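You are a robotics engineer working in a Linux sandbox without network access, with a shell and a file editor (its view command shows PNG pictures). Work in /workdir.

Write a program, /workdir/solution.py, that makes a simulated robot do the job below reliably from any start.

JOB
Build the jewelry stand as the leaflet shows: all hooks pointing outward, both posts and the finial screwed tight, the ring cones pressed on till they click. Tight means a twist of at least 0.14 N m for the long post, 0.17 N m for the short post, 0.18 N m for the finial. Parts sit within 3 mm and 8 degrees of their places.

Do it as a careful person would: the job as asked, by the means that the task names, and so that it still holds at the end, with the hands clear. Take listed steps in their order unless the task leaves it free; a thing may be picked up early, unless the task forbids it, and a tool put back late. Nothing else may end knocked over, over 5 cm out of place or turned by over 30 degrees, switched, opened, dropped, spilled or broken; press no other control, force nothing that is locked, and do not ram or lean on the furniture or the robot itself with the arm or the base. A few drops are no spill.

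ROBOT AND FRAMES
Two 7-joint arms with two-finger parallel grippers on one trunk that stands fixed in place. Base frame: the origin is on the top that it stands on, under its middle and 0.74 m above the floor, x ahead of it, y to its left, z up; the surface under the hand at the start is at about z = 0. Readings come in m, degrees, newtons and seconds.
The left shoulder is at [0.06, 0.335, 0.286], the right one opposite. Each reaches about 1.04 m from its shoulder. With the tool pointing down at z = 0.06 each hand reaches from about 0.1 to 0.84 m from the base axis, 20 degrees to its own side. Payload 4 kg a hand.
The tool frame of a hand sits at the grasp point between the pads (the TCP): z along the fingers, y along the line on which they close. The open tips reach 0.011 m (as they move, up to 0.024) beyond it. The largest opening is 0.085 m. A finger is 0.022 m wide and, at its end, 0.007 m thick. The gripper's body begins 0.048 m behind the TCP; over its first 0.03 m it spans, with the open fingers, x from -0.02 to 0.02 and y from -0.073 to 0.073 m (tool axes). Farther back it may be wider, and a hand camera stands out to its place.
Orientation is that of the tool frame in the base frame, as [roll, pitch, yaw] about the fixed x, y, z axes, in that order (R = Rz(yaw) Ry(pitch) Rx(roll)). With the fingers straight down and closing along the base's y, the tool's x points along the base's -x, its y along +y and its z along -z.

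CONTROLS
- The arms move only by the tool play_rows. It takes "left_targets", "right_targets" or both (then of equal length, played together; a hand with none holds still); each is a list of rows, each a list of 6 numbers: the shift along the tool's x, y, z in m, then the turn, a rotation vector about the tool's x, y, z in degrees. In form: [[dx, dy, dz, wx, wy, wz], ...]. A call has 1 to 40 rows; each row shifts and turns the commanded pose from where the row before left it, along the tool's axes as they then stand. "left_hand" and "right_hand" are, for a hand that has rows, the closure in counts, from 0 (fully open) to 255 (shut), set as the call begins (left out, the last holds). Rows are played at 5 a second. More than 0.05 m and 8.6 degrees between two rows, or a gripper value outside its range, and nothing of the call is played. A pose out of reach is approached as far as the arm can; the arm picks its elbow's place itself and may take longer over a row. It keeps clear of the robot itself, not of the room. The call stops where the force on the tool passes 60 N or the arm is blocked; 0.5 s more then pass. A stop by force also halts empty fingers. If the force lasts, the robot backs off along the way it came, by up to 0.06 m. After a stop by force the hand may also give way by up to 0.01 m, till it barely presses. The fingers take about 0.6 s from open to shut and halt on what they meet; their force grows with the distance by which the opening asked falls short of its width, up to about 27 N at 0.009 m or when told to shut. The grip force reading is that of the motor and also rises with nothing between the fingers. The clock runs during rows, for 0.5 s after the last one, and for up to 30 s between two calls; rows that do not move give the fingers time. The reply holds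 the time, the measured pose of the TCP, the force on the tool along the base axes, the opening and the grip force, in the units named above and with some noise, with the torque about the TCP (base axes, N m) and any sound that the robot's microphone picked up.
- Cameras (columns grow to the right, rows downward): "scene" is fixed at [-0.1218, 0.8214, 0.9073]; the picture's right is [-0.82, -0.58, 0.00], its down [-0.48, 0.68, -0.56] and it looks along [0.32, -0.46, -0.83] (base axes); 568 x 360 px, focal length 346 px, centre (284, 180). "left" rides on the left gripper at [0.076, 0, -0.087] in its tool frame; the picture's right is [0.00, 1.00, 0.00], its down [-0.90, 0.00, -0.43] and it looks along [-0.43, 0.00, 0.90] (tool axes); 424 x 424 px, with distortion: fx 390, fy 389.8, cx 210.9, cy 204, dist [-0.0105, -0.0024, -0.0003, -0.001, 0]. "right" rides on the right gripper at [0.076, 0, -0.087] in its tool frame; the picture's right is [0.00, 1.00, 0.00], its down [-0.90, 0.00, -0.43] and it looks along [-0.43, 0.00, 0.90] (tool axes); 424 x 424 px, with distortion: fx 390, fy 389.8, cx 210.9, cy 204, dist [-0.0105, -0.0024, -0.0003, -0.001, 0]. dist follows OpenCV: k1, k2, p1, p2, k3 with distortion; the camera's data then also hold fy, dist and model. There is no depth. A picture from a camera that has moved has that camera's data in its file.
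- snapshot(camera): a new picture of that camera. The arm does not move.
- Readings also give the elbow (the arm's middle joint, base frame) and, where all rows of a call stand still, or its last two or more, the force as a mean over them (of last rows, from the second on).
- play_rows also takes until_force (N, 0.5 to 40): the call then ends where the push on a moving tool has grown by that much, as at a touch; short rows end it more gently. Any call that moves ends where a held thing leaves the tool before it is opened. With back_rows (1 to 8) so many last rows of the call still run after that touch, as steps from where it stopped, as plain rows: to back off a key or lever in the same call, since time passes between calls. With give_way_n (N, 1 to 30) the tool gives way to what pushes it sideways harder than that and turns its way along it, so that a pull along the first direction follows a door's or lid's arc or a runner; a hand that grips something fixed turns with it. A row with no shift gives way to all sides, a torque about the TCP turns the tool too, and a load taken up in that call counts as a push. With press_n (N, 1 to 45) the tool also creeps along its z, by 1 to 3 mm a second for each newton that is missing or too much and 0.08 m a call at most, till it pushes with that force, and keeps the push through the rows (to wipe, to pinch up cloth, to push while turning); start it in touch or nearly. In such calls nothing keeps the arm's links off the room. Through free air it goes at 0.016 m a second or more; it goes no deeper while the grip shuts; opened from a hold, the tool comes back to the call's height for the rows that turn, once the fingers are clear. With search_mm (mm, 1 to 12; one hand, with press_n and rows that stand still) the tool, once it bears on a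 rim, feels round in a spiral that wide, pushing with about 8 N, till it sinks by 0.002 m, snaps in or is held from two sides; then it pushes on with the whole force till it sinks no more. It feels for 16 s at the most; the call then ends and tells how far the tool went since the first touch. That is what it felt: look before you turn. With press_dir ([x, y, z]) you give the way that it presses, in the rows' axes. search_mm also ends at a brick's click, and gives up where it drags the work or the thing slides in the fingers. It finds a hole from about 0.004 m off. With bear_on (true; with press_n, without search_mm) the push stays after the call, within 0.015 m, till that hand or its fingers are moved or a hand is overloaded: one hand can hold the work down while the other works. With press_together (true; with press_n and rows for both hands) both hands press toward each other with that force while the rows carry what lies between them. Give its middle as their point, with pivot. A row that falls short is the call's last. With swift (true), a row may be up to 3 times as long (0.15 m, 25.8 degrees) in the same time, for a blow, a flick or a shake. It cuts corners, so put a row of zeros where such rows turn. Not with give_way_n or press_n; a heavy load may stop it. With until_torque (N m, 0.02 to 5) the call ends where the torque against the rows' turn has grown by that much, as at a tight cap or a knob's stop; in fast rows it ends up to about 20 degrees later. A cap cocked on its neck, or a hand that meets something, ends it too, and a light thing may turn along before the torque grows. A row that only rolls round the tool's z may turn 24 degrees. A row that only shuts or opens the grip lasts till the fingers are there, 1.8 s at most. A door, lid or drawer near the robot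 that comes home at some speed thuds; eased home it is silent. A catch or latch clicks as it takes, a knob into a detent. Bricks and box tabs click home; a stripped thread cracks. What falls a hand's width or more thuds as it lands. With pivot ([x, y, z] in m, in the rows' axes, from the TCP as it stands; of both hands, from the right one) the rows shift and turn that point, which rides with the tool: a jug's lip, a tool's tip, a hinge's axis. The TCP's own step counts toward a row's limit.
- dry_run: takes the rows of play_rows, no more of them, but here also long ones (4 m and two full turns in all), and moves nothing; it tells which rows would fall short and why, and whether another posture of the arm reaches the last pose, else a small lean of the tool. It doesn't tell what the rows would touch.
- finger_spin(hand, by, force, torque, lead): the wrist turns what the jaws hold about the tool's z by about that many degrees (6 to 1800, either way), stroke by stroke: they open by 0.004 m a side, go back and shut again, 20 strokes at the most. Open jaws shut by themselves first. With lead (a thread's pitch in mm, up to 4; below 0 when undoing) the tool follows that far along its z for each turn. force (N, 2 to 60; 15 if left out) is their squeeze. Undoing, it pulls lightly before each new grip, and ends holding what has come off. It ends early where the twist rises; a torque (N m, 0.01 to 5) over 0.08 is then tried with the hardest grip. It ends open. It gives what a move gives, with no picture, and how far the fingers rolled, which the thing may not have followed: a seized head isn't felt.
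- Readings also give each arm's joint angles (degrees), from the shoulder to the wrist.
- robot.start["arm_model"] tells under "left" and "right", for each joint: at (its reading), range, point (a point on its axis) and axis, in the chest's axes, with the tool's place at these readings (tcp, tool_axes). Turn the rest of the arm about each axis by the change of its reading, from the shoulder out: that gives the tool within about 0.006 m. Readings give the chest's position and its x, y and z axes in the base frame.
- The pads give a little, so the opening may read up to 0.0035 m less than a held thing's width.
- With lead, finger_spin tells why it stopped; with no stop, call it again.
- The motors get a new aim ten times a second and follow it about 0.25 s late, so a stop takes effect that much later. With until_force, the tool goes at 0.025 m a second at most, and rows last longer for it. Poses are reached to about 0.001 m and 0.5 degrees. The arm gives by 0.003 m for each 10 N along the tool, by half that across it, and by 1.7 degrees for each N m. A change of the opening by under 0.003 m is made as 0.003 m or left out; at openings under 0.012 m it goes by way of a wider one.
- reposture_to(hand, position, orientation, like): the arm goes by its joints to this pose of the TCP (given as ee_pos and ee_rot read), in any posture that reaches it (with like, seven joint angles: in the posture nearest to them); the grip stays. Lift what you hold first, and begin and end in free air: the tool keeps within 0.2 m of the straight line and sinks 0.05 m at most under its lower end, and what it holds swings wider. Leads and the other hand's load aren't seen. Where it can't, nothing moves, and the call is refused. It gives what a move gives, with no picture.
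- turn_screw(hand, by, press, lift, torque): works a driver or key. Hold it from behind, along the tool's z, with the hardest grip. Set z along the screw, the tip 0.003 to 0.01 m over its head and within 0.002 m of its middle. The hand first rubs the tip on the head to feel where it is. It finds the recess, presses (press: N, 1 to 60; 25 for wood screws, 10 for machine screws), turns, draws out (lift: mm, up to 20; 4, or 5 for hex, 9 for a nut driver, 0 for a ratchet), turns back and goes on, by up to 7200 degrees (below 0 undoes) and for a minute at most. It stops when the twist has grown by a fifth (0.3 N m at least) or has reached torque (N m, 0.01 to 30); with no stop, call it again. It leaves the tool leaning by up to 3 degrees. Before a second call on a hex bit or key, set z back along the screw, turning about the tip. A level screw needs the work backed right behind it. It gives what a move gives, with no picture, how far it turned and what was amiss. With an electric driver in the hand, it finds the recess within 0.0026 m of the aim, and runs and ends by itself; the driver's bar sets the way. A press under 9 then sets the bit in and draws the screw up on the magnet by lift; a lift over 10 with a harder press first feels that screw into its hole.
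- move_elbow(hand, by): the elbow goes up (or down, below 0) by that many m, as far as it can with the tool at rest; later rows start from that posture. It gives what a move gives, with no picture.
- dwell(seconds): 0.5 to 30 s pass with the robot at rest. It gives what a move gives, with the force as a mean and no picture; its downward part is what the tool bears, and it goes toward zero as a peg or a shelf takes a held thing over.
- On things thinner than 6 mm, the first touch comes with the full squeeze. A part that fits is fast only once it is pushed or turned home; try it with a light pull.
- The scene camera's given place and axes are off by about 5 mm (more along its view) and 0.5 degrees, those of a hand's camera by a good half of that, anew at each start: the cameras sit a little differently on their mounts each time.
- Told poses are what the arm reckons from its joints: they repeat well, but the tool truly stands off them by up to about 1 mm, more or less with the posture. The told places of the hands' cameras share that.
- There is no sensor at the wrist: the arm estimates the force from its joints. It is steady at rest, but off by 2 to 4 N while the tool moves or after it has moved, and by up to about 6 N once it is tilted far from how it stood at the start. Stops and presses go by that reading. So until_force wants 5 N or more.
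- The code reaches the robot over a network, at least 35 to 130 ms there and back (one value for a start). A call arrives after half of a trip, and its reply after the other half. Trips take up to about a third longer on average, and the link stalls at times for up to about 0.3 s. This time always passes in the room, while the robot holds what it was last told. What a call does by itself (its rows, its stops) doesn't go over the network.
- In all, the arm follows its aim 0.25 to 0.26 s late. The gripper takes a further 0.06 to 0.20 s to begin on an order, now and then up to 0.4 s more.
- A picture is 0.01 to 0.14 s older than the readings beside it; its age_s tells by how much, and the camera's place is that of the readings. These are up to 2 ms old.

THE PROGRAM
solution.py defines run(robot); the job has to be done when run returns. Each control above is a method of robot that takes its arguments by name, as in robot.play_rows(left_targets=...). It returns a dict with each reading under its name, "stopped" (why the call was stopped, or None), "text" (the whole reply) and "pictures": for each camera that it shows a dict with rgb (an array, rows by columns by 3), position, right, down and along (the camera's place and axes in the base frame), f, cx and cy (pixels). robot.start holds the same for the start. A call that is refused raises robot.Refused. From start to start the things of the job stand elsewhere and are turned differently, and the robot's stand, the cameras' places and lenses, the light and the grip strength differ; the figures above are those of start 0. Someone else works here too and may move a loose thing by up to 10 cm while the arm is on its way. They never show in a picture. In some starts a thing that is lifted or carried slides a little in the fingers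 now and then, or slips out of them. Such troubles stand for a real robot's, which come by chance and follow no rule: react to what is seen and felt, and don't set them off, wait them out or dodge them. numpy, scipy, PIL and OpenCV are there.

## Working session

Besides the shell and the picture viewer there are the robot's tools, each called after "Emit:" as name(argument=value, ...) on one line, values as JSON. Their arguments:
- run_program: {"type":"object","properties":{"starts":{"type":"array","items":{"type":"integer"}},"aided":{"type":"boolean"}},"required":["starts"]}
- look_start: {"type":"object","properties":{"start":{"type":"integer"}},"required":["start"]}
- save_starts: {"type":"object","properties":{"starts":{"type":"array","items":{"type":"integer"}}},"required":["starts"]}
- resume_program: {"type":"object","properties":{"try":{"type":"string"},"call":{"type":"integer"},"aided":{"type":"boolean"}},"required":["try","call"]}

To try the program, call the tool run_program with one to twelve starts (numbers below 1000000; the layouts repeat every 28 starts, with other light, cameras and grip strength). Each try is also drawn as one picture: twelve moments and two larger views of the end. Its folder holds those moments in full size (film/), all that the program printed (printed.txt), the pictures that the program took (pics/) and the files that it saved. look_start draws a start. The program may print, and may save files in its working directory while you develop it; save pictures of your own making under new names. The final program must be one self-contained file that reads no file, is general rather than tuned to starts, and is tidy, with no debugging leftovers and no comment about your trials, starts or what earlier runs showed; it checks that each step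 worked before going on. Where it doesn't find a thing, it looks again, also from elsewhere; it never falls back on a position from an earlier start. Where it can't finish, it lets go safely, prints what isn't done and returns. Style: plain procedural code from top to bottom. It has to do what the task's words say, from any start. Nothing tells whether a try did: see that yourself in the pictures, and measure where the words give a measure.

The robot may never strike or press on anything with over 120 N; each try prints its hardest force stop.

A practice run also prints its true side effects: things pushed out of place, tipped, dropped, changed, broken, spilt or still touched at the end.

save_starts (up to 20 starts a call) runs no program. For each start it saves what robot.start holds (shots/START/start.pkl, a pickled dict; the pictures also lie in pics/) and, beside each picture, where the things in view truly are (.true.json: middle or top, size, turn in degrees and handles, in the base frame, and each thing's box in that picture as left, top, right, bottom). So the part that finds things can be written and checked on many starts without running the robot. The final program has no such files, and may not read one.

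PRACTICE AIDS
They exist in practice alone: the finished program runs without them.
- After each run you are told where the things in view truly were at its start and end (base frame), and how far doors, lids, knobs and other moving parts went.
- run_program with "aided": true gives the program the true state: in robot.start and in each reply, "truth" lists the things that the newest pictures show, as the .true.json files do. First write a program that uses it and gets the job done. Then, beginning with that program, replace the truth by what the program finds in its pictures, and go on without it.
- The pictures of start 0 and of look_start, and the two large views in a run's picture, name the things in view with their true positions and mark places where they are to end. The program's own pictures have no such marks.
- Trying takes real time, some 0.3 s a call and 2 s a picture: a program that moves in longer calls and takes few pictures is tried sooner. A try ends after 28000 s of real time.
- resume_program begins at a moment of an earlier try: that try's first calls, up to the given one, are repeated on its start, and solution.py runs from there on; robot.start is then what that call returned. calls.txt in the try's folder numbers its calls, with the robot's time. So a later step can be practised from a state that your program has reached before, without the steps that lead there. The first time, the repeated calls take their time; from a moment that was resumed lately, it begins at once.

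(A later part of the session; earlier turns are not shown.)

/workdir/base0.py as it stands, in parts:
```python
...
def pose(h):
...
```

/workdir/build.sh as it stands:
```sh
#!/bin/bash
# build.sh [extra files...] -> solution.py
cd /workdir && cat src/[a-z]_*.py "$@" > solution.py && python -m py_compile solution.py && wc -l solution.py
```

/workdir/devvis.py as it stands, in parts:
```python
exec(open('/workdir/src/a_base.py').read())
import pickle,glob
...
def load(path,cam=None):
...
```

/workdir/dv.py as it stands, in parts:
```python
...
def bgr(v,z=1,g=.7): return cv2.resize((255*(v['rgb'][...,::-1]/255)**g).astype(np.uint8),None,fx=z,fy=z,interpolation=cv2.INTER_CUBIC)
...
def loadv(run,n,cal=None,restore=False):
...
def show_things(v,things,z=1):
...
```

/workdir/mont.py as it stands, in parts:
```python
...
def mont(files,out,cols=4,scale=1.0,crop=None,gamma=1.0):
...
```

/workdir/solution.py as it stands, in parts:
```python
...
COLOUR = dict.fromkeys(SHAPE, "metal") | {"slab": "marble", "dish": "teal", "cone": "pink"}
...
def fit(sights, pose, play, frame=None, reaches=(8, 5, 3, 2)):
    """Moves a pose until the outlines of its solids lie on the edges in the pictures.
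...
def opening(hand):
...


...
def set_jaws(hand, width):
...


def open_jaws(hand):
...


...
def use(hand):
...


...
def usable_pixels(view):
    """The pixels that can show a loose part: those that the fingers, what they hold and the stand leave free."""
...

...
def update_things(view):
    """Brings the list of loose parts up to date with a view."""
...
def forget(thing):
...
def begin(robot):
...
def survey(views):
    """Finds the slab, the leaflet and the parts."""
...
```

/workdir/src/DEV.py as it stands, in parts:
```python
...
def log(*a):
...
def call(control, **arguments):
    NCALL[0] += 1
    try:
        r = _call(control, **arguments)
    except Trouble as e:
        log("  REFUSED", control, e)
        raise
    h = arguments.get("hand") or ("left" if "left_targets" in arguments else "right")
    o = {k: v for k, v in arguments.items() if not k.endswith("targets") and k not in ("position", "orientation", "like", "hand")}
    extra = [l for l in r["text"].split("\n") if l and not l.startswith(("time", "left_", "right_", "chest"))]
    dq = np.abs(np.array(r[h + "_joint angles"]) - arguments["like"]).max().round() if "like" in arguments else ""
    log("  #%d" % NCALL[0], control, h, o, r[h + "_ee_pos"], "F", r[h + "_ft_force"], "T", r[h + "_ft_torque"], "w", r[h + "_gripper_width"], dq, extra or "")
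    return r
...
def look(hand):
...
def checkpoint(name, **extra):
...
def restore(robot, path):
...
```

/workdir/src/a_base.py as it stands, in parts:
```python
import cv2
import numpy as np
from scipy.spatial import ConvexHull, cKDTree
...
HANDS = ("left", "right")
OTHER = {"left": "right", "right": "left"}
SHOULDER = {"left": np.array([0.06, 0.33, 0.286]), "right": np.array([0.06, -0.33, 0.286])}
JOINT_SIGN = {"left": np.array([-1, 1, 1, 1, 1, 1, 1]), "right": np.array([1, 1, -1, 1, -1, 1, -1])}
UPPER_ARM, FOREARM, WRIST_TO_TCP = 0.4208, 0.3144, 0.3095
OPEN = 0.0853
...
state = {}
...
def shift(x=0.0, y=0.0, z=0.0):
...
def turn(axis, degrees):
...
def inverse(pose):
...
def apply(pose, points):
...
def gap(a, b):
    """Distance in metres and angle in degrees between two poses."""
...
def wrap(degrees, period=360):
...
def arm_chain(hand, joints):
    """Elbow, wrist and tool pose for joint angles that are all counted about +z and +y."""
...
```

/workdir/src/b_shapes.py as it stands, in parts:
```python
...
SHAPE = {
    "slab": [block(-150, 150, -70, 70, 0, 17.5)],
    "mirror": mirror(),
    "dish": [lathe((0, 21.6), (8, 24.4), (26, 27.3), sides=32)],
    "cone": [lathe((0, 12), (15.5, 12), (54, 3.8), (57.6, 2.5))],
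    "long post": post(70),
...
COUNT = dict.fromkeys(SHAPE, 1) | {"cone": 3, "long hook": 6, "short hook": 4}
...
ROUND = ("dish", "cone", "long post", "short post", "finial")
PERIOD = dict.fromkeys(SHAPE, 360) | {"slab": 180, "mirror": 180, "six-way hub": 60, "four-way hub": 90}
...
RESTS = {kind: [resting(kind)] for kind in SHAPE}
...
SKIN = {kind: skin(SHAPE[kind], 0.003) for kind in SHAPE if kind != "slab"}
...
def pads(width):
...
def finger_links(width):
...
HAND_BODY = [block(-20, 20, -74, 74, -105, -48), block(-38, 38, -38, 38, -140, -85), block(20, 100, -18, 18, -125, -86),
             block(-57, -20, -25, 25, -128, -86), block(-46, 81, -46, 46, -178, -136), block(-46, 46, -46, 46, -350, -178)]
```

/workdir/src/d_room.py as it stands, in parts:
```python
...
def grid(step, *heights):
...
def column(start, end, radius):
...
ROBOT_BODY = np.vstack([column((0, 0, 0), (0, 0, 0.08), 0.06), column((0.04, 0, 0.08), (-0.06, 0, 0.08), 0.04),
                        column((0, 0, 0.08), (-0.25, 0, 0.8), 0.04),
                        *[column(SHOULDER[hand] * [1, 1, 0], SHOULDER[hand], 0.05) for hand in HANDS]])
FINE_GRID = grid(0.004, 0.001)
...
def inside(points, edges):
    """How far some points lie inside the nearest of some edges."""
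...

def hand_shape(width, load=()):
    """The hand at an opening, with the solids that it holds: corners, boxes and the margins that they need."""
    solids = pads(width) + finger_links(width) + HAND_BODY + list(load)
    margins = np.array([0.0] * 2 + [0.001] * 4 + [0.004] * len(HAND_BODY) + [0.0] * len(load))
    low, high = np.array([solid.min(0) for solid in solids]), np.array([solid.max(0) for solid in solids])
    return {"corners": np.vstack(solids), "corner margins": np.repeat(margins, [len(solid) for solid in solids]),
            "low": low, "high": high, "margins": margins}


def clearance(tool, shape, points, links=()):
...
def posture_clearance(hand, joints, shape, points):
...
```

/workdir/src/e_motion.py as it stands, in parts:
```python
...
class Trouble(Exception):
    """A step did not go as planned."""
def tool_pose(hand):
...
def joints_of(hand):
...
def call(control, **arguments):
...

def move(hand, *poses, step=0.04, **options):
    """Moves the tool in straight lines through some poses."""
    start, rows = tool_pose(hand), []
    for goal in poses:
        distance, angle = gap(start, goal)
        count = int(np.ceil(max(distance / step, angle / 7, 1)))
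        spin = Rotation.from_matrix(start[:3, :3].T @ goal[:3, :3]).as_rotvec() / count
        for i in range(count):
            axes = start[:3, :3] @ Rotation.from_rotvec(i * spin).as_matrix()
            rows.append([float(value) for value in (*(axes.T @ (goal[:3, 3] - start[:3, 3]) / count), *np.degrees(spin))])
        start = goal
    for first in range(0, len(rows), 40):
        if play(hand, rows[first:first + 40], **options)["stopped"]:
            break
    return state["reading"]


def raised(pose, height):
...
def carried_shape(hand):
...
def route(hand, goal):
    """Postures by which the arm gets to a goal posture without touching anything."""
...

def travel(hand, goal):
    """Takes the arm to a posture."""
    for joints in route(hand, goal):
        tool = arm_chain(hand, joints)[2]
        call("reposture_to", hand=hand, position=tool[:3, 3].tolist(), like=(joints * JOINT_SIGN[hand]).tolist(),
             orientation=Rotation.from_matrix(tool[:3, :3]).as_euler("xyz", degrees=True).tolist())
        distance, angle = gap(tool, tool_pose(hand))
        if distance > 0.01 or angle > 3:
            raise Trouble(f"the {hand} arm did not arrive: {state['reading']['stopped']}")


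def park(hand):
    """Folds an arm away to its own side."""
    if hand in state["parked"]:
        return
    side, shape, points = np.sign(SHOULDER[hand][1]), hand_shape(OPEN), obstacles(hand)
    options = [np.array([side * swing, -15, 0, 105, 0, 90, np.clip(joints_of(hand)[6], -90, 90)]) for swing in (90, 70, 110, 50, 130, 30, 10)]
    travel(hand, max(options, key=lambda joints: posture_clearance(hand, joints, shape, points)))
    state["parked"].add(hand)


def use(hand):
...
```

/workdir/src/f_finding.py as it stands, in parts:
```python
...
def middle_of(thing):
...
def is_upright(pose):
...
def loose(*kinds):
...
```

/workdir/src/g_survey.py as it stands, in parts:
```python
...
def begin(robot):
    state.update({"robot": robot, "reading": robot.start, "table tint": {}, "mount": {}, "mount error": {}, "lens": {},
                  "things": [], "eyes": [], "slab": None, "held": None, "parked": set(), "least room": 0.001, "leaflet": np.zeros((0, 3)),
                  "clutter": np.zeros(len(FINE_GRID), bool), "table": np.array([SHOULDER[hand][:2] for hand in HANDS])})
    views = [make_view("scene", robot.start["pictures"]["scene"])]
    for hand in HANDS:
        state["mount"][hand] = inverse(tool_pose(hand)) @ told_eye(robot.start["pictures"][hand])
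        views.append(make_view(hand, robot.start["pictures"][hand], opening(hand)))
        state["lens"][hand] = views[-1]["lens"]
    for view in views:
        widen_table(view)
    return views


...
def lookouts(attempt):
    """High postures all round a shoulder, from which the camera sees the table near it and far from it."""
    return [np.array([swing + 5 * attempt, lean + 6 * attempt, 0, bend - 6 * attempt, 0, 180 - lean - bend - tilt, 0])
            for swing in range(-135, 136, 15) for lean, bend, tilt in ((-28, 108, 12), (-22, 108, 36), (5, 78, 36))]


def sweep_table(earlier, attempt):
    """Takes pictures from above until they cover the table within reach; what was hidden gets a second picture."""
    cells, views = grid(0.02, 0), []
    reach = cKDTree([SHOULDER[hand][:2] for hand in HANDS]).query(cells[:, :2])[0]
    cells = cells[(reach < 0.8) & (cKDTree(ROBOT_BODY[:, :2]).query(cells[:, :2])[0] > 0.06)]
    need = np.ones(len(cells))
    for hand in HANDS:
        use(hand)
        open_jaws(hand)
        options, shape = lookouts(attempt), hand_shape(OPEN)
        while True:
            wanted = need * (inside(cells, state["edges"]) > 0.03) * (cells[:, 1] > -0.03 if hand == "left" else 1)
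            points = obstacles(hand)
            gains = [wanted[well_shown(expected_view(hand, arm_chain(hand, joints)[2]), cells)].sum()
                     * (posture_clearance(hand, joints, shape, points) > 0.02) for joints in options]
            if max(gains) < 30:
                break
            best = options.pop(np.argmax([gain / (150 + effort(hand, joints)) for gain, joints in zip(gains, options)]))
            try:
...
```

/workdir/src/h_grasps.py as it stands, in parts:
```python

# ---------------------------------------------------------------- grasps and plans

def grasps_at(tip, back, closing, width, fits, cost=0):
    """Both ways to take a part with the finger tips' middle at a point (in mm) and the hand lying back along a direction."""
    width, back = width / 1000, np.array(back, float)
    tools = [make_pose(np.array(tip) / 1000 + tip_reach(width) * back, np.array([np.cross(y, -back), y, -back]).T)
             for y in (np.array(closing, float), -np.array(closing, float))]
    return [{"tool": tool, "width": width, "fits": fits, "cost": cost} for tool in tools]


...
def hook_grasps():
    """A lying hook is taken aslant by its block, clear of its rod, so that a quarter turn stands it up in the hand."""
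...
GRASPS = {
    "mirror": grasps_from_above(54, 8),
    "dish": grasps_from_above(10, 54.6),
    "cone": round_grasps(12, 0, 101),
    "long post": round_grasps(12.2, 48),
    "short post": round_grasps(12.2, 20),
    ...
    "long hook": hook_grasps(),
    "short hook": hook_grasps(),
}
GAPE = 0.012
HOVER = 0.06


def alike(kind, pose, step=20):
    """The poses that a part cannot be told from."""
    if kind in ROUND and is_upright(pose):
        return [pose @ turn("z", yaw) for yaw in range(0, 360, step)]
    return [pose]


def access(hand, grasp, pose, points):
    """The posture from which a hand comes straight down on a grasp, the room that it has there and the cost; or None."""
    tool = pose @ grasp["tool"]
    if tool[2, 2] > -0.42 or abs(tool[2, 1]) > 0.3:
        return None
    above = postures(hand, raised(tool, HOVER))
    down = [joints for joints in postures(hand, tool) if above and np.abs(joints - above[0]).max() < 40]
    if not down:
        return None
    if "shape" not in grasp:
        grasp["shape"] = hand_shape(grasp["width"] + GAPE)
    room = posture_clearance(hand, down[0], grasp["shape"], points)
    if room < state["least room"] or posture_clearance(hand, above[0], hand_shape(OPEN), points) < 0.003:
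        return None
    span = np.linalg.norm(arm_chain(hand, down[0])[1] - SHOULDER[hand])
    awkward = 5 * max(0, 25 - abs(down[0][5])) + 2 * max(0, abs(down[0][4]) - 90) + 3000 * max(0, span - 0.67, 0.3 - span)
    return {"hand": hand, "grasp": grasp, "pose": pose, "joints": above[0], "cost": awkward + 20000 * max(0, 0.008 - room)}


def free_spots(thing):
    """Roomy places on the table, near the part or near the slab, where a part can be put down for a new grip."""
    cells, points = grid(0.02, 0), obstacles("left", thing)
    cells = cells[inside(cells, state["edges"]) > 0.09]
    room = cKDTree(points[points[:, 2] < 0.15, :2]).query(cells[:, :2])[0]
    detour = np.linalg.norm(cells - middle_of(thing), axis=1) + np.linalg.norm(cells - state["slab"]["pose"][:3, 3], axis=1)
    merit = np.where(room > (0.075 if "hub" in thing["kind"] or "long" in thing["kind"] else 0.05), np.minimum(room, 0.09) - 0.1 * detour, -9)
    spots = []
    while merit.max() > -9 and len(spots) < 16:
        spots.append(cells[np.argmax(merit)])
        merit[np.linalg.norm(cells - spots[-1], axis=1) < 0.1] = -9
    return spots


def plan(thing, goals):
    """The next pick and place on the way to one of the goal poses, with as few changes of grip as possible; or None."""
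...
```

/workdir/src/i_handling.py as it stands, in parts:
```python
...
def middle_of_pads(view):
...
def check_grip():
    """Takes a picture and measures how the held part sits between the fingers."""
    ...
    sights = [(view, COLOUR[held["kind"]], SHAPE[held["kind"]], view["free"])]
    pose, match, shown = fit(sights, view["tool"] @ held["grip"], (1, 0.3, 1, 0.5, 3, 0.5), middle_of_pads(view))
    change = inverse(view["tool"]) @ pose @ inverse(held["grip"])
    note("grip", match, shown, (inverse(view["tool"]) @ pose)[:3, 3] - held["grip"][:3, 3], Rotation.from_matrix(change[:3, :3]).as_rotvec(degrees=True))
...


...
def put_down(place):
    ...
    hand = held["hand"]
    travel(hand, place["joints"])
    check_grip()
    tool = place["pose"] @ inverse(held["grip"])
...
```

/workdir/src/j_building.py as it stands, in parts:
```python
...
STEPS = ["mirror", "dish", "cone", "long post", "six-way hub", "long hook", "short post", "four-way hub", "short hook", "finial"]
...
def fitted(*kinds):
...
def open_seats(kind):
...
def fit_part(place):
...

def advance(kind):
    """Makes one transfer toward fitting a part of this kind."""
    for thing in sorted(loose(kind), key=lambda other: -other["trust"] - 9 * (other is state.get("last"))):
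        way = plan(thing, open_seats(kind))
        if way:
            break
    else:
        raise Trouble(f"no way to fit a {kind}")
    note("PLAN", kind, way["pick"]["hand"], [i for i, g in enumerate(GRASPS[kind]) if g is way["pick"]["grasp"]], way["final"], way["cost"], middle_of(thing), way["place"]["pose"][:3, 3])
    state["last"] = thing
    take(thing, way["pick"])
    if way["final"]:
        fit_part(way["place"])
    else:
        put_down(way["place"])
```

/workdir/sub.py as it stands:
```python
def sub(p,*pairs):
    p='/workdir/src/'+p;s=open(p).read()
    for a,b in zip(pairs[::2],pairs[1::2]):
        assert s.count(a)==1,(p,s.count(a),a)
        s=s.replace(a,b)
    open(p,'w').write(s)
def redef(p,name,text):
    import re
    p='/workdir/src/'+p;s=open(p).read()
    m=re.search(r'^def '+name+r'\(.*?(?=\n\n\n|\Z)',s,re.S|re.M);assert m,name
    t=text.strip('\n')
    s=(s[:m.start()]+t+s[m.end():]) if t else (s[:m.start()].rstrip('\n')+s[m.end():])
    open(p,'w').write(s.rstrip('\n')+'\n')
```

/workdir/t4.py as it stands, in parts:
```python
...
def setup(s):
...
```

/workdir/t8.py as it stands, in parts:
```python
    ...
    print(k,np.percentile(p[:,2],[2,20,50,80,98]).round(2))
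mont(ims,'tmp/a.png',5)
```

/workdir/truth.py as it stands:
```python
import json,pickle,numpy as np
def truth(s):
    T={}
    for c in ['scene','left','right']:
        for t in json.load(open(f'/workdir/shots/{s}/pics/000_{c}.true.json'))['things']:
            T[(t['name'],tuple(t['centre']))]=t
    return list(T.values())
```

View /workdir/runs/009_start0/film.png

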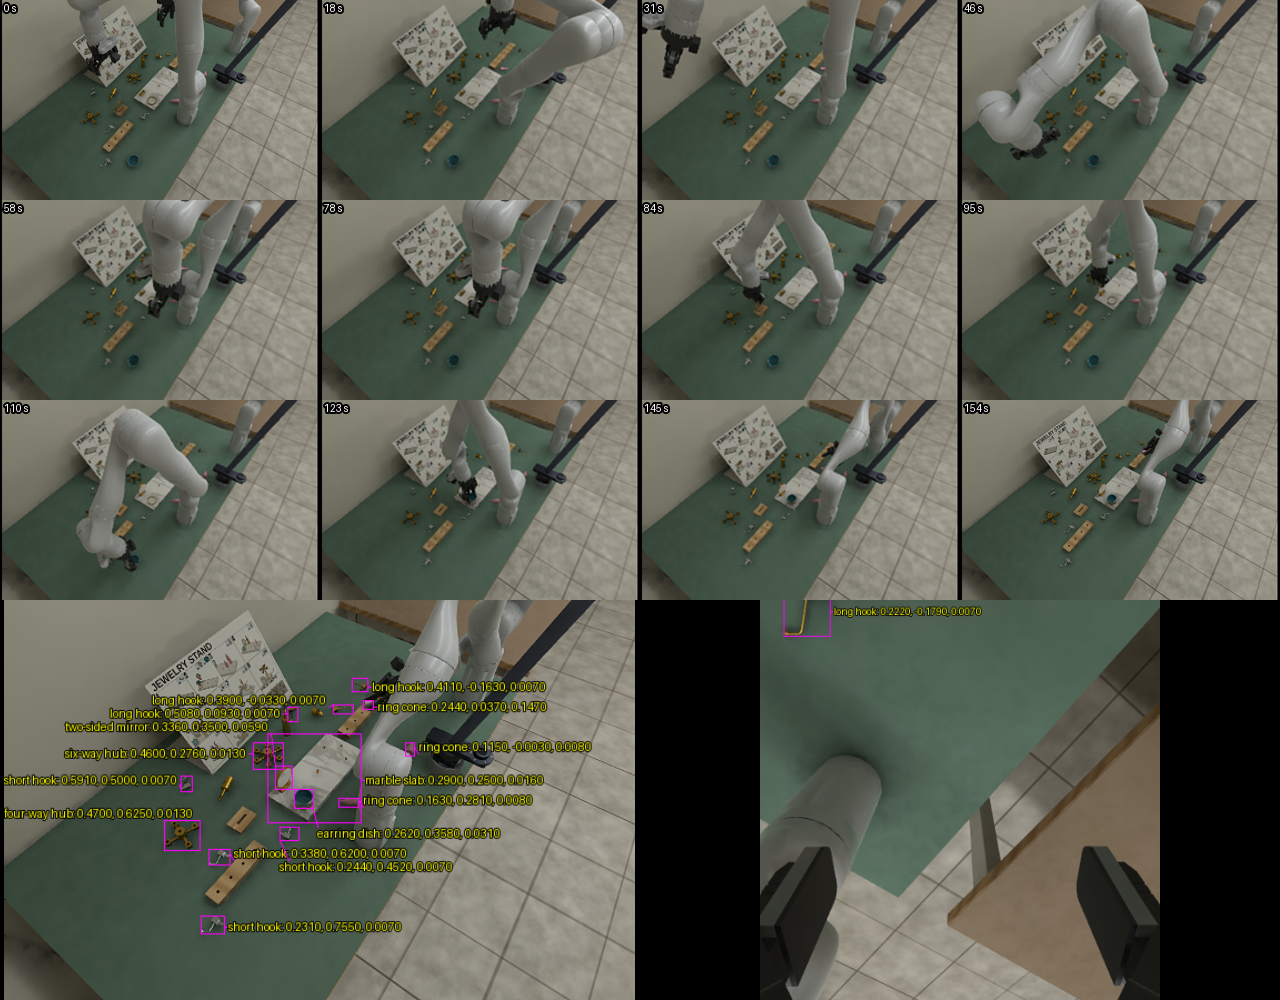

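```bash
cd /workdir && python - <<'EOF'
from sub import *
sub('DEV.py','''not l.startswith(("time", "left_", "right_", "chest"))]''','''not l.startswith(("time", "left_", "right_", "chest")) and "joints allow" not in l]
    extra = [l.replace("the commanded pose now lies on the row's line, as far along as the tool got", "").replace("the force on the tool changed by as much as was asked", "FORCE") for l in extra]
    o = {k.replace("until_", "u").replace("left_", "").replace("right_", ""): v for k, v in o.items() if k != "press_dir"}''','"F", r[h + "_ft_force"], "T", r[h + "_ft_torque"], "w"','"F", r[h + "_ft_force"], "w"','NCALL[0], control, h, o,','NCALL[0], control[:6], h[0], o or "",')
EOF
cat > pv.py <<'EOF'
# pv.py run n1 n2 ... : pictures with overlay of things
exec(open('dv.py').read())
run=glob.glob('runs/'+sys.argv[1]+'*')[0];ims=[];z=float(os.environ.get('Z',1));crop=eval(os.environ.get('C','None'))
for n in sys.argv[2:]:
    v=loadv(run,int(n),restore=True);h=state['held']
    if h and h['hand']==v['camera']: h['pose']=v['tool']@h['grip']
    im=bgr(v,z) if os.environ.get('N') else show_things(v,state['things'],z)
    if crop: im=im[int(crop[1]*z):int(crop[3]*z),int(crop[0]*z):int(crop[2]*z)].copy()
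    cv2.putText(im,n,(3,14),0,0.5,(0,255,255),1);ims.append(im)
mont(ims,'tmp/a.png',cols=int(os.environ.get('K',3)))
EOF
python pv.py 009 17 18 19 21 24 25 28 29 30
```

```text
(no output)
```

View /workdir/tmp/a.png

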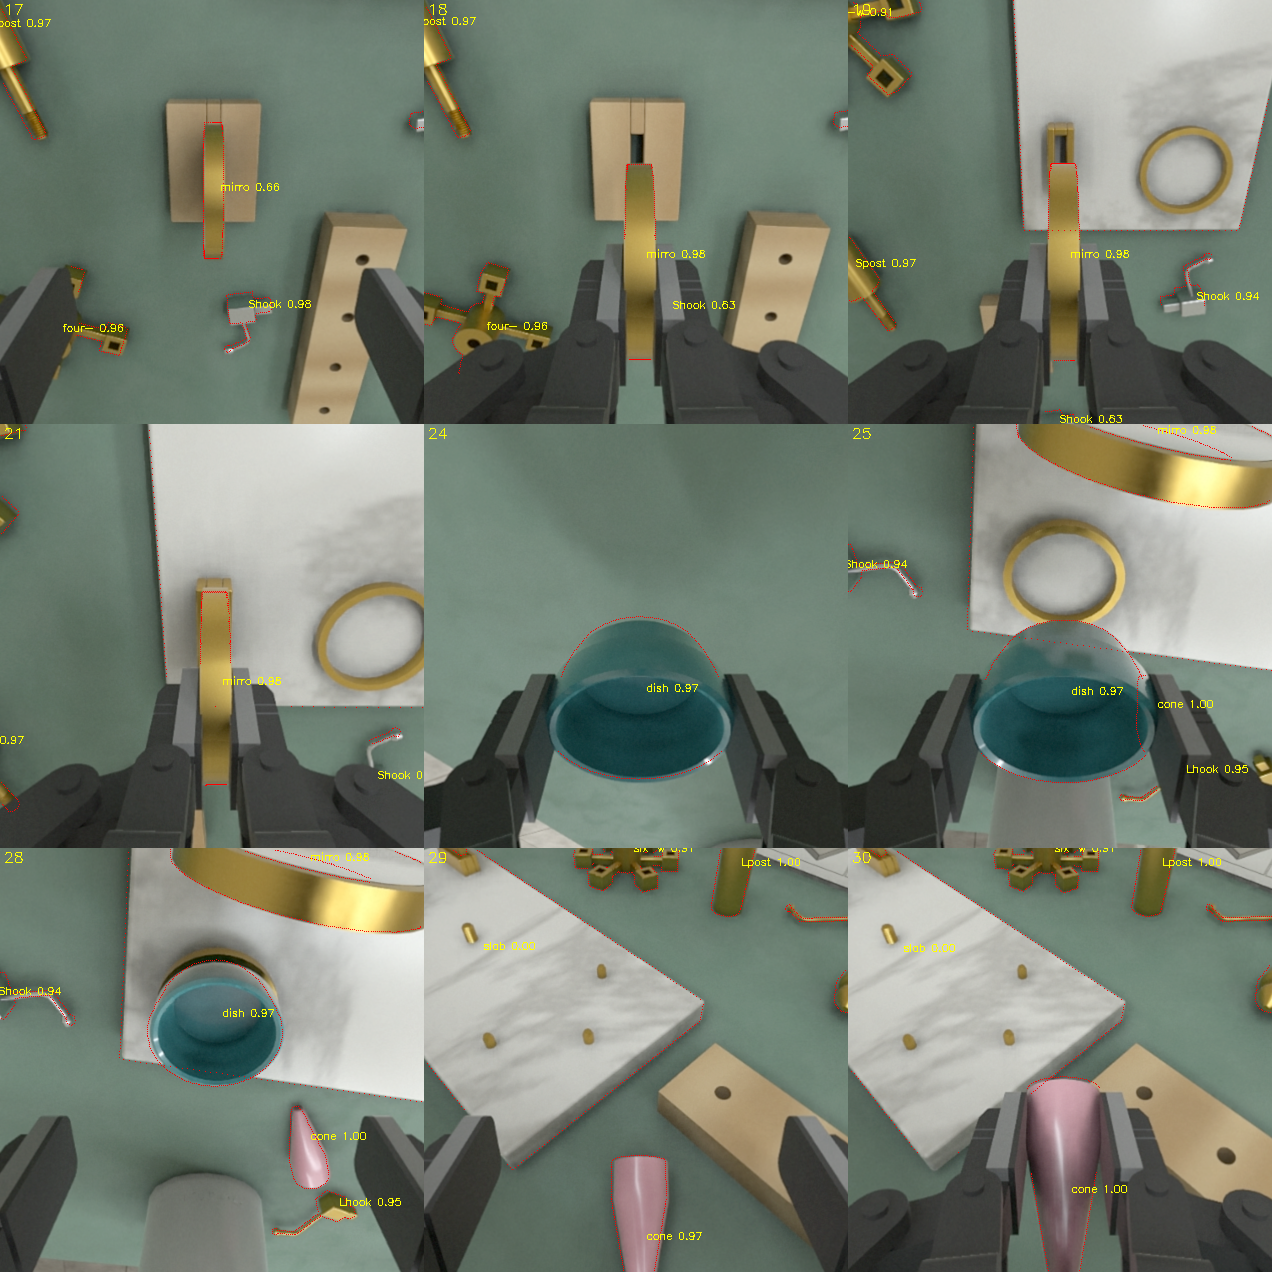

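```bash
cd /workdir && cat > t10.py <<'EOF'
exec(open('dv.py').read())
s,e,_,_=pickle.load(open('runs/009_start0/c0074.pkl','rb'));state.update(s)
t=[t for t in loose('cone') if abs(middle_of(t)[0]-.24)<.01][0]
w=plan(t,open_seats('cone'));print(w['pick']['joints'],w['place']['joints'])
s,e,_,_=pickle.load(open('runs/009_start0/c0084.pkl','rb'));state.update(s)
print(joints_of('left'),joints_of('right'))
R=route('left',w['place']['joints']);print(np.array(R))
for a,b in zip(R,R[1:]):
  for q in np.linspace(a,b,8): print(arm_chain('left',q)[2][:3,3],arm_chain('left',q)[2][:3,2])
EOF
python t10.py; tail -3 runs/009_start0/calls.txt | cut -c1-400
```

```text
[ -90.9273   58.5021    0.       96.6658 -142.1002  -82.0391   16.8297] [-58.5195  39.6011   0.     113.6279 -59.0453  45.8625 -38.8594]
[ -89.4   48.9   -2.2   97.9 -141.2  -89.3   21.2] [ -7.4 -15.   -1.9 105.   -0.6  90.  -47. ]
[[ -74.6981   37.2539    0.      104.1732 -120.2522  -24.0976   12.5553]
 [ -58.5195   39.6011    0.      113.6279  -59.0453   45.8625  -38.8594]]
[ 0.3176 -0.1979  0.1146] [ 0.448  -0.3008 -0.8419]
[ 0.3095 -0.2239  0.1113] [ 0.3706 -0.4182 -0.8293]
[ 0.2895 -0.2397  0.106 ] [ 0.2572 -0.5046 -0.8242]
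[ 0.26   -0.2429  0.0988] [ 0.1154 -0.5527 -0.8254]
[ 0.2239 -0.2321  0.0912] [-0.0453 -0.5573 -0.8291]
[ 0.1845 -0.2066  0.0848] [-0.2142 -0.5164 -0.8291]
[ 0.1451 -0.1669  0.0822] [-0.3804 -0.4315 -0.818 ]
[ 0.109  -0.1148  0.0856] [-0.5332 -0.3078 -0.788 ]
81 152.7 s play_rows
82 152.8 s snapshot
83 154.2 s reposture_to
```

```bash
cd /workdir && python - <<'EOF'
from sub import *
redef('a_base.py','postures','''
def solve_arm(hand, tools, room=12):
    """For each of many tool poses, the two elbow-up postures; NaN where out of reach or too near the wrist's limits."""
    reach = tools[:, :3, 3] - WRIST_TO_TCP * tools[:, :3, 2] - SHOULDER[hand]
    span = np.linalg.norm(reach, axis=1)
    bend = np.arccos(np.clip((span ** 2 - UPPER_ARM ** 2 - FOREARM ** 2) / (2 * UPPER_ARM * FOREARM), -1, 1))
    rise = np.arccos(np.clip((span ** 2 + UPPER_ARM ** 2 - FOREARM ** 2) / (2 * UPPER_ARM * span), -1, 1))
    swing, lean = np.arctan2(reach[:, 1], reach[:, 0]), np.arccos(reach[:, 2] / span) - rise
    wrist = Rotation.from_euler("ZY", np.c_[swing, lean + bend]).as_matrix().transpose(0, 2, 1) @ tools[:, :3, :3]
    first = np.degrees(np.c_[swing, lean, 0 * lean, bend, np.arctan2(wrist[:, 1, 2], wrist[:, 0, 2]),
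                             np.arccos(wrist[:, 2, 2].clip(-1, 1)), np.arctan2(-wrist[:, 2, 1], wrist[:, 2, 0])])
    both = np.stack([first, wrap(first * [1, 1, 1, 1, 1, -1, 1] + [0, 0, 0, 0, 180, 0, 180])], 1)
    usable = (np.abs(both[..., 4:]) < [175 - room, 117 - room / 2, 175 - room]).all(2) & (np.abs(span - 0.4895) < 0.2375)[:, None]
    return np.where(usable[..., None], both, np.nan)


def postures(hand, tool, room=12):
    return sorted([joints for joints in solve_arm(hand, tool[None], room)[0] if np.isfinite(joints[0])], key=lambda joints: abs(joints[4]))
''')
redef('d_room.py','obstacles','''
def obstacles(hand=None, without=None):
    """Everything to keep clear of, as points with a radius; for a given hand also the other arm."""
    arm = []
    if hand:
        elbow, wrist, tool = arm_chain(OTHER[hand], joints_of(OTHER[hand]))
        arm = [column(SHOULDER[OTHER[hand]], elbow, 0.07), column(elbow, wrist, 0.06), column(wrist, tool[:3, 3], 0.1)]
    clutter = FINE_GRID[state["clutter"]]
    groups = [(state["leaflet"], 0.006), (clutter + [0, 0, 0.007], 0.002), (clutter + [0, 0, 0.014], 0.002)]
    groups += [(apply(thing["pose"], SKIN[thing["kind"]]), 0.0005) for thing in state["things"]
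               if thing is not without and thing is not state["held"]]
    return np.vstack([ROBOT_BODY, *arm, *[np.c_[points, np.full(len(points), radius)] for points, radius in groups]])
''')
redef('d_room.py','hand_shape','''
def hand_shape(width, load=()):
    """The hand at an opening, with the solids that it holds: corners, boxes and the margins that they need."""
    solids = pads(width) + finger_links(width) + HAND_BODY + list(load)
    margins = np.array([0.0] * 2 + [0.001] * 4 + [0.004] * len(HAND_BODY) + [0.0] * len(load))
    low, high = np.array([solid.min(0) for solid in solids]), np.array([solid.max(0) for solid in solids])
    return {"corners": np.vstack(solids), "corner margins": np.repeat(margins, [len(solid) for solid in solids]),
            "middles": (low + high) / 2, "halves": (high - low) / 2, "margins": margins}
''')
redef('d_room.py','clearance','''
def floor_room(tools, shape):
    """The room that a hand has above the table, counted five times over as the table's height is well known."""
    heights = tools[..., 2, :3] @ shape["corners"].T + tools[..., 2, 3:]
    return 5 * (heights - shape["corner margins"] - 0.001).min(-1)


def clearance(tool, shape, points, links=()):
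    """The room in metres, up to 0.03, that a hand and some points on its arm have at a pose."""
    corners = apply(tool, shape["corners"])
    room = min(0.03, floor_room(tool, shape), inside(corners, state["walls"]).min())
    high = points[points[:, 2] > 0.1]
    for link in links:
        room = min(room, (np.linalg.norm(high[:, :3] - link, axis=1) - high[:, 3]).min() - 0.05, inside(link[None], state["walls"])[0] - 0.05)
    points = points[points[:, 2] + points[:, 3] > corners[:, 2].min() - 0.03]
    points = points[np.abs(points[:, 0] - tool[0, 3]) < 0.45]
    local = (points[:, :3] - tool[:3, 3]) @ tool[:3, :3]
    near = (np.abs(local[:, 0]) < 0.13 + points[:, 3]) & (np.abs(local[:, 1]) < 0.11 + points[:, 3]) & (local[:, 2] < 0.15)
    local, radii = local[near].T.copy(), points[near, 3]
    for middle, half, margin in zip(shape["middles"], shape["halves"], shape["margins"]):
        beyond = np.maximum(np.abs(local - middle[:, None]) - half[:, None], 0)
        room = min(room, (np.sqrt((beyond * beyond).sum(0)) - radii).min(initial=1) - margin)
    return room
''')
redef('e_motion.py','route','''
def routes(hand, goal):
    """Series of postures by which the arm gets to a goal posture without touching anything."""
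    start, shape, points = joints_of(hand), carried_shape(hand), obstacles(hand)
    needed = min(0.02, *[posture_clearance(hand, joints, shape, points) - 0.003 for joints in (start, goal)])

    def higher(joints, height):
        options = postures(hand, raised(arm_chain(hand, joints)[2], height), room=2)
        return min(options, key=lambda option: np.abs(option - joints).max(), default=joints)

    def folded(joints, lean, bend):
        return np.array([joints[0], lean, 0, bend, 0, 170 - lean - bend, joints[6]])

    ways = [[]] + [[higher((start + goal) / 2, height)] for height in (0.06, 0.14)]
    for height in (0.08, 0.16, 0.26):
        ways += [[higher(start, height)], [higher(goal, height)], [higher(start, height), higher(goal, height)]]
    for lean, bend in ((0, 85), (-20, 100)):
        middle = [folded(start, lean, bend), folded(goal, lean, bend)]
        ways += [middle[:1], middle[1:], middle, [higher(start, 0.12), *middle, higher(goal, 0.12)]]
    for way in ways:
        stops = [start, *way, goal]
        legs = [np.linspace(a, b, int(np.abs(b - a).max() / 4) + 3) for a, b in zip(stops, stops[1:])]
        if all(posture_clearance(hand, joints, shape, points) >= needed for leg in legs for joints in leg[1:]):
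            yield [joints for leg in legs for joints in straight_pieces(hand, leg)]


def straight_pieces(hand, leg):
    """Splits a series of postures where the tool would swing wide or dip; gives the end of each piece."""
    path = np.array([arm_chain(hand, joints)[2][:3, 3] for joints in leg])
    swing = np.linalg.norm(path - np.linspace(path[0], path[-1], len(path)), axis=1).max()
    if len(leg) < 4 or (swing < 0.16 and path[:, 2].min() > path[[0, -1], 2].min() - 0.03):
        return [leg[-1]]
    return straight_pieces(hand, leg[:len(leg) // 2 + 1]) + straight_pieces(hand, leg[len(leg) // 2:])


def go_to_posture(hand, joints):
    tool = arm_chain(hand, joints)[2]
    call("reposture_to", hand=hand, position=tool[:3, 3].tolist(), like=(joints * JOINT_SIGN[hand]).tolist(),
         orientation=Rotation.from_matrix(tool[:3, :3]).as_euler("xyz", degrees=True).tolist())
    distance, angle = gap(tool, tool_pose(hand))
    if distance > 0.01 or angle > 3:
        raise Trouble(f"the {hand} arm did not arrive: {state['reading']['stopped']}")
''')
redef('e_motion.py','travel','''
def travel(hand, goal):
    """Takes the arm to a posture; where a way fails, it tries another."""
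    for attempt in range(3):
        way = next(islice(routes(hand, goal), 2 * attempt, None), None)
        if way is None:
            break
        try:
            for joints in way:
                go_to_posture(hand, joints)
            return
        except Trouble as trouble:
            note("travel", trouble)
    raise Trouble(f"the {hand} arm finds no clear way")
''')
redef('e_motion.py','park','''
def park(hand):
    """Raises an arm out of the other one's way."""
    if hand in state["parked"]:
        return
    side, shape, points = np.sign(SHOULDER[hand][1]), hand_shape(OPEN), obstacles(hand)
    options = [np.array([side * swing, -15, 0, 70, 0, 100, np.clip(joints_of(hand)[6], -90, 90)]) for swing in (60, 40, 20, 0)]
    travel(hand, max(options, key=lambda joints: posture_clearance(hand, joints, shape, points)))
    state["parked"].add(hand)
''')
sub('a_base.py','import cv2\n','from itertools import islice\n\nimport cv2\n')
sub('e_motion.py','def move(hand, *poses, step=0.04, **options)','def move(hand, *poses, step=0.04, **options)')
s=open('/workdir/src/h_grasps.py').read()
s=s[:s.index('def alike(')]+'''def alike(kind, pose, step=20):
    """The poses that a part cannot be told from."""
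    if kind in ROUND and is_upright(pose):
        return [pose @ turn("z", yaw) for yaw in range(0, 360, step)]
    return [pose]


def skewed(thing, angle):
    """The pose that a lying round part takes when jaws close on it askew."""
    pivot = shift(*apply(thing["pose"], GRASPS[thing["kind"]][-1]["tool"][:3, 3]))
    return pivot @ turn("z", angle) @ inverse(pivot) @ thing["pose"]


def free_spots(thing):
    """Roomy places on the table, near the part or near the slab, where a part can be put down for a new grip."""
    cells, points = grid(0.02, 0), obstacles(without=thing)
    cells = cells[(inside(cells, state["edges"]) > 0.09) & (cKDTree(ROBOT_BODY[:, :2]).query(cells[:, :2])[0] > 0.17)]
    room = cKDTree(points[points[:, 2] < 0.15, :2]).query(cells[:, :2])[0]
    detour = np.linalg.norm(cells - middle_of(thing), axis=1) + np.linalg.norm(cells - state["slab"]["pose"][:3, 3], axis=1)
    merit = np.where(room > (0.075 if "hub" in thing["kind"] or "long" in thing["kind"] else 0.05), np.minimum(room, 0.09) - 0.1 * detour, -9)
    spots = []
    while merit.max() > -9 and len(spots) < 14:
        spots.append(cells[np.argmax(merit)])
        merit[np.linalg.norm(cells - spots[-1], axis=1) < 0.09] = -9
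    return spots


def way_stations(thing):
    """The poses in which a part can rest between two grips, in groups of poses that are alike."""
    kind, stations = thing["kind"], []
    for spot in free_spots(thing) if kind != "mirror" else []:
        for rest in RESTS[kind][:2]:
            yaws = [0] if kind in ROUND and is_upright(rest) else range(0, min(360, 2 * PERIOD[kind]), 30)
            stations += [alike(kind, shift(*spot) @ turn("z", yaw) @ rest, 30) for yaw in yaws]
    return stations


def reach_costs(hand, grasp, poses):
    """For a grasp on a part at many poses: how awkward it is for the arm, and its postures there and above."""
    tools = poses @ grasp["tool"]
    costs, joints = np.full(len(tools), np.inf), np.zeros((len(tools), 2, 7))
    chosen = np.flatnonzero((tools[:, 2, 2] < -0.42) & (np.abs(tools[:, 2, 1]) < 0.3))
    chosen = chosen[floor_room(tools[chosen], grasp["shape"]) > 0.002]
    for failed_hand, failed in state["failed"]:
        if failed_hand == hand:
            chosen = chosen[np.abs((tools[chosen] - failed) * [1, 1, 1, 15]).max((1, 2), initial=0) > 0.25]
    if len(chosen):
        down, above = solve_arm(hand, tools[chosen]), solve_arm(hand, raised(tools[chosen], HOVER))
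        bend, roll, pitch, spin = np.abs(down[..., 3:]).transpose(2, 0, 1)
        awkward = 0.3 * (roll + spin) + 5 * np.maximum(25 - pitch, 0) + 2 * np.maximum(roll - 90, 0) + 8 * np.maximum(np.abs(bend - 92) - 43, 0)
        awkward = np.where(np.abs(above - down).max(2) < 40, awkward, np.inf)
        costs[chosen] = awkward.min(1)
        joints[chosen] = np.stack([down, above], 2)[np.arange(len(chosen)), awkward.argmin(1)]
    return costs, joints


def room_cost(hand, shape, joints, points):
    """What the lack of room at a grasp costs."""
    room = posture_clearance(hand, joints[0], shape, points)
    if room < state["least room"] or posture_clearance(hand, joints[1], OPEN_HAND, points) < 0.003:
        return np.inf
    return 20000 * max(0, 0.008 - room)


def cheapest_chain(costs, grasp_costs):
    """From costs by station and hold: the pairs of them that lead from the first station to the last, or None."""
    ahead, onward = [costs[-1] + grasp_costs], []
    for _ in range(3):
        onward.append((costs[1:-1] + ahead[-1]).min(1) + REGRIP_COST)
        ahead.append(np.minimum(ahead[0], (costs[1:-1] + onward[-1][:, None]).min(0, initial=np.inf) + grasp_costs))
    chain, station = [], 0
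    for level in (3, 2, 1, 0):
        hold = np.argmin(costs[station] + ahead[level])
        if np.isinf(costs[station, hold] + ahead[level][hold]):
            return None
        if ahead[0][hold] <= ahead[level][hold]:
            return chain + [(station, hold), (len(costs) - 1, hold)]
        chain += [(station, hold), (1 + np.argmin(costs[1:-1, hold] + onward[level - 1]), hold)]
        station = chain[-1][0]


def plan(thing, goals):
    """The picks and places, in turn, that bring a part to one of the goal poses with few changes of grip; or None."""
    kind, points = thing["kind"], obstacles(without=thing)
    holds = [(hand, grasp) for hand in HANDS for grasp in GRASPS[kind]]
    skews = (15, -15, 30, -30) if kind in ROUND and not is_upright(thing["pose"]) else ()
    stations = [alike(kind, thing["pose"]) + [skewed(thing, angle) for angle in skews], *way_stations(thing),
                [pose for goal in goals for pose in alike(kind, goal)]]
    poses, firsts = np.concatenate(stations), np.cumsum([0] + [len(station) for station in stations])
    if thing is state["held"]:
        holds.append((thing["hand"], thing["grasp"] | {"tool": inverse(thing["grip"])}))
    costs, joints = [np.stack(table, 1) for table in zip(*[reach_costs(hand, grasp, poses) for hand, grasp in holds])]
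    costs[firsts[-2]:, [not grasp["fits"] for _, grasp in holds]] = np.inf
    costs[1:1 + len(skews)] += 200 + 10 * np.abs(skews).reshape(-1, 1)
    costs[:firsts[1]] += [80 * (OTHER[hand] not in state["parked"]) for hand, _ in holds]
    checked = np.zeros(costs.shape, bool)
    if thing is state["held"]:
        costs[:firsts[1]], costs[0, -1], checked[0, -1] = np.inf, 0, True
    while chain := cheapest_chain(np.minimum.reduceat(costs, firsts[:-1]), np.array([grasp["cost"] for _, grasp in holds])):
        steps = [(firsts[station] + np.argmin(costs[firsts[station]:firsts[station + 1], hold]), hold) for station, hold in chain]
        if all(checked[step] for step in steps):
            return [{"hand": holds[hold][0], "grasp": holds[hold][1], "pose": poses[row], "joints": joints[row, hold, 1],
                     "skew": (0, *skews)[row] if row <= len(skews) else 0, "cost": costs[row, hold]} for row, hold in steps]
        for row, hold in steps:
            if not checked[row, hold]:
                hand, grasp = holds[hold]
                shape = hand_shape(grasp["width"] + GAPE + SKEW_GAPE) if 0 < row <= len(skews) else grasp["shape"]
                costs[row, hold] += room_cost(hand, shape, joints[row, hold], points)
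                checked[row, hold] = True
    return None
'''
s=s.replace('''GAPE = 0.012
HOVER = 0.06
''','').replace('''# ---------------------------------------------------------------- grasps and plans
''','''# ---------------------------------------------------------------- grasps and plans

GAPE, SKEW_GAPE = 0.012, 0.016
HOVER = 0.06
REGRIP_COST = 600
OPEN_HAND = hand_shape(OPEN)

''').replace('''"fits": fits, "cost": cost}''','''"fits": fits, "cost": cost, "shape": hand_shape(width + GAPE)}''').replace('''    "short hook": hook_grasps(),
}
''','''    "short hook": hook_grasps(),
}
''')
open('/workdir/src/h_grasps.py','w').write(s)
sub('g_survey.py','"least room": 0.001,','"least room": 0.001, "failed": [],')
EOF
cat > t4b.py <<'EOF'
exec(open('t4.py').read().split("if __name__")[0])
def note(*a): pass
def sim(s):
    state['failed']=[];out=[];t0=time.time();tmax=0
    cnt={k:sum(t['kind']==k for t in state['things']) for k in SHAPE};print(s,{k:v for k,v in cnt.items() if v!=COUNT[k]})
    for kind in STEPS:
        o=''
        while len(fitted(kind))<COUNT[kind] and loose(kind):
            for t in loose(kind):
                t1=time.time();p=plan(t,open_seats(kind));tmax=max(tmax,time.time()-t1)
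                if p: break
            else:
                o+='X'+str([tuple(middle_of(t)[:2].round(2).tolist()) for t in loose(kind)]);break
            o+=''.join(x['hand'][0]+('*' if x['skew'] else '') for x in p[:-2:2])+p[-1]['hand'][0].upper();t['pose']=p[-1]['pose'];t['fitted']=True
        out.append(kind[:1]+kind.split()[-1][:4]+':'+o)
    print('  ',' '.join(out),'%.0fs max %.1f'%(time.time()-t0,tmax),flush=True)
if __name__=='__main__':
  for s in sys.argv[1:]:
    setup(s);sim(s)
EOF
python t4b.py 0 1 2 4 5 11 13 15 18
```

```text
0 {}
   mmirr:L ddish:L ccone:lRr*RrlR lpost:R shub:L lhook:rRLrLrLX[(0.38, -0.16), (0.25, -0.17)] spost:lL fhub:L shook:lLLLX[(0.24, 0.47)] ffini:lR 2s max 0.4
1 {}
   mmirr:L ddish:L ccone:lRr*RlR lpost:R shub:R lhook:LRrLlLX[(0.17, 0.24), (0.37, -0.13)] spost:lL fhub:L shook:LLLX[(0.08, 0.48)] ffini:rrR 3s max 0.4
2 {}
   mmirr:R ddish:R ccone:rrLrRX[(0.15, -0.35)] lpost:R shub:R lhook:rRLrRlRRrL spost:lL fhub:R shook:LRRX[(0.07, 0.14)] ffini:rrR 2s max 0.5
4 {}
   mmirr:L ddish:L ccone:l*Rr*RrR lpost:R shub:R lhook:rLLLLLX[(0.42, -0.08)] spost:rR fhub:L shook:LLLX[(0.16, 0.35)] ffini:lR 2s max 0.3
5 {'short post': 2}
   mmirr:R ddish:R ccone:rrLr*LllL lpost:L shub:L lhook:RRlLRrRX[(0.38, -0.47)] spost:lL fhub:L shook:lLLLL ffini:r*R 3s max 0.8
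11 {}
   mmirr:R ddish:R ccone:lrLl*RX[(0.37, -0.29)] lpost:R shub:R lhook:rRlLlRRrRrL spost:l*L fhub:L shook:lRlLRR ffini:r*R 4s max 0.6
13 {'short post': 2}
   mmirr:L ddish:L ccone:llLrrRr*lR lpost:L shub:L lhook:lLlLRrLRL spost:llL fhub:L shook:LLRX[(0.64, 0.48)] ffini:llL 3s max 0.6
15 {}
   mmirr:L ddish:L ccone:rRlrRl*R lpost:R shub:R lhook:RlLLRX[(0.25, -0.06), (0.26, 0.0)] spost:lR fhub:L shook:LLLX[(0.08, 0.42)] ffini:l*R 2s max 0.5
18 {'short hook': 5}
   mmirr:L ddish:R ccone:l*lRr*RrrL lpost:R shub:R lhook:RRRRRX[(0.17, -0.34)] spost:l*L fhub:L shook:LLrRR ffini:l*R 3s max 0.6
```

```bash
cd /workdir && python - <<'EOF'
from sub import *
redef('i_handling.py','take','''
def avoid(step):
    state["failed"].append((step["hand"], step["pose"] @ step["grasp"]["tool"]))


def approach(step):
    """Takes the arm to the posture above a pick or a place; one that it cannot get to is not planned again."""
    try:
        use(step["hand"])
        travel(step["hand"], step["joints"])
    except Trouble:
        avoid(step)
        raise


def take(thing, pick):
    """Looks at a part from close by, grips it and lifts it."""
    hand, grasp, kind = pick["hand"], pick["grasp"], thing["kind"]
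    approach(pick)
    open_jaws(hand)
    view = look(hand)
    update_things(view)
    if thing["kind"] != kind or not any(other is thing for other in loose()):
        raise Trouble(f"the {kind} is not where it was")
    thing["pose"], match, shown = fit([(view, COLOUR[kind], SHAPE[kind], usable_pixels(view))], thing["pose"], (4, 4, 0.3, 0.2, 0.2, 6))
    pose = min(alike(kind, skewed(thing, pick["skew"]), 1), key=lambda option: gap(option, pick["pose"])[1])
    distance, angle = gap(pose, pick["pose"])
    note("take", kind, match, shown, distance, angle, pose[:3, 3])
    if match * shown < 0.35:
        forget(thing)
        raise Trouble(f"the {kind} does not look as expected")
    tool, width = pose @ grasp["tool"], grasp["width"] + GAPE + SKEW_GAPE * bool(pick["skew"])
    if distance > 0.012 or angle > 12:
        raise Trouble(f"the {kind} lies otherwise than expected")
    if clearance(tool, hand_shape(width), obstacles(hand, thing)) < state["least room"] - 0.0005:
        avoid(pick)
        raise Trouble(f"there is no room to grip the {kind}")
    move(hand, raised(tool, 0.03), width=width, step=0.008)
    if move(hand, tool, step=0.004, until_force=12)["stopped"]:
        move(hand, raised(tool, HOVER))
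        avoid(pick)
        raise Trouble(f"something is in the way of the {kind}")
    set_jaws(hand, 0)
    note("gripped", opening(hand), grasp["width"], apply(inverse(tool), tool_pose(hand)[:3, 3]), gap(tool, tool_pose(hand)))
    if not -0.005 < opening(hand) - grasp["width"] < 0.002:
        set_jaws(hand, width)
        move(hand, raised(tool, HOVER))
        raise Trouble(f"the {kind} was not gripped well")
    offset = apply(inverse(tool_pose(hand)), tool[:3, 3]) * [1, 0, 1]
    thing.update(hand=hand, grasp=grasp, grip=shift(*offset) @ inverse(grasp["tool"]), width=opening(hand))
    state["held"] = thing
    move(hand, raised(tool, 0.012), raised(tool, HOVER), step=0.012)
    check_grip()
''')
sub('i_handling.py','''    travel(hand, place["joints"])
    check_grip()''','''    approach(place)
    check_grip()''','''held["grip"], (1, 0.3, 1, 0.5, 3, 0.5), middle''','''held["grip"], (0.3, 0.1, 0.3, 0.1, 0.3, 0.1), middle''',
'''    change = inverse''','''    loosely = fit(sights, view["tool"] @ held["grip"], (2, 0.3, 2, 0.5, 5, 0.5), middle_of_pads(view))
    change = inverse(middle_of_pads(view)) @ loosely[0] @ inverse(view["tool"] @ held["grip"]) @ middle_of_pads(view)
    note("  loosely", loosely[1], change[:3, 3], Rotation.from_matrix(change[:3, :3]).as_rotvec(degrees=True))
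    change = inverse''')
sub('j_building.py','''    travel(hand, place["joints"])''','''    approach(place)''')
redef('j_building.py','advance','''
def advance(kind):
    """Makes one transfer toward fitting a part of this kind."""
    if not state["held"]:
        for thing in sorted(loose(kind), key=lambda other: -other["trust"] - 9 * (other is state.get("last"))):
            steps = plan(thing, open_seats(kind))
            if steps:
                break
        else:
            raise Trouble(f"no way to fit a {kind}")
        note("PLAN", kind, [(s["hand"][0], [i for i, g in enumerate(GRASPS[kind]) if g is s["grasp"]], s["skew"], round(s["cost"]), s["pose"][:2, 3].round(2).tolist()) for s in steps])
        state["last"] = thing
        take(thing, steps[0])
        checkpoint("held")
    steps = plan(state["held"], open_seats(kind))
    if not steps:
        raise Trouble(f"no way to put the {kind}")
    if len(steps) == 2:
        fit_part(steps[1])
    else:
        put_down(steps[1])
''')
EOF
cat > src/T_a.py <<'EOF'
RESUME = None
KINDS = STEPS
MOST = {}
def run(robot):
    t0 = time.time()
    try:
        if RESUME:
            restore(robot, RESUME)
            state.setdefault("failed", [])
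        else:
            survey(begin(robot))
        for kind in KINDS:
            for _ in range(COUNT[kind] * 4):
                if len(fitted(kind)) >= MOST.get(kind, COUNT[kind]): break
                checkpoint(kind)
                try: advance(kind)
                except Trouble as e:
                    log("TROUBLE", e)
                    if "no way to" in str(e): break
            if state["held"]: break
    except Exception:
        log(traceback.format_exc())
    checkpoint("end")
    print(state["reading"]["time"], time.time() - t0)
EOF
cat > b.sh <<'EOF'
#!/bin/bash
# b.sh test-file 'python lines appended'
cd /workdir; ./build.sh src/DEV.py src/T_$1.py; shift; for l in "$@"; do echo "$l" >> solution.py; done
EOF
chmod +x b.sh; ./b.sh a 'RESUME="/workdir/runs/009_start0/c0074.pkl"' 'KINDS=STEPS[2:6]' 'MOST={"cone":1,"long hook":2}'
```

```text
1394 solution.py
```

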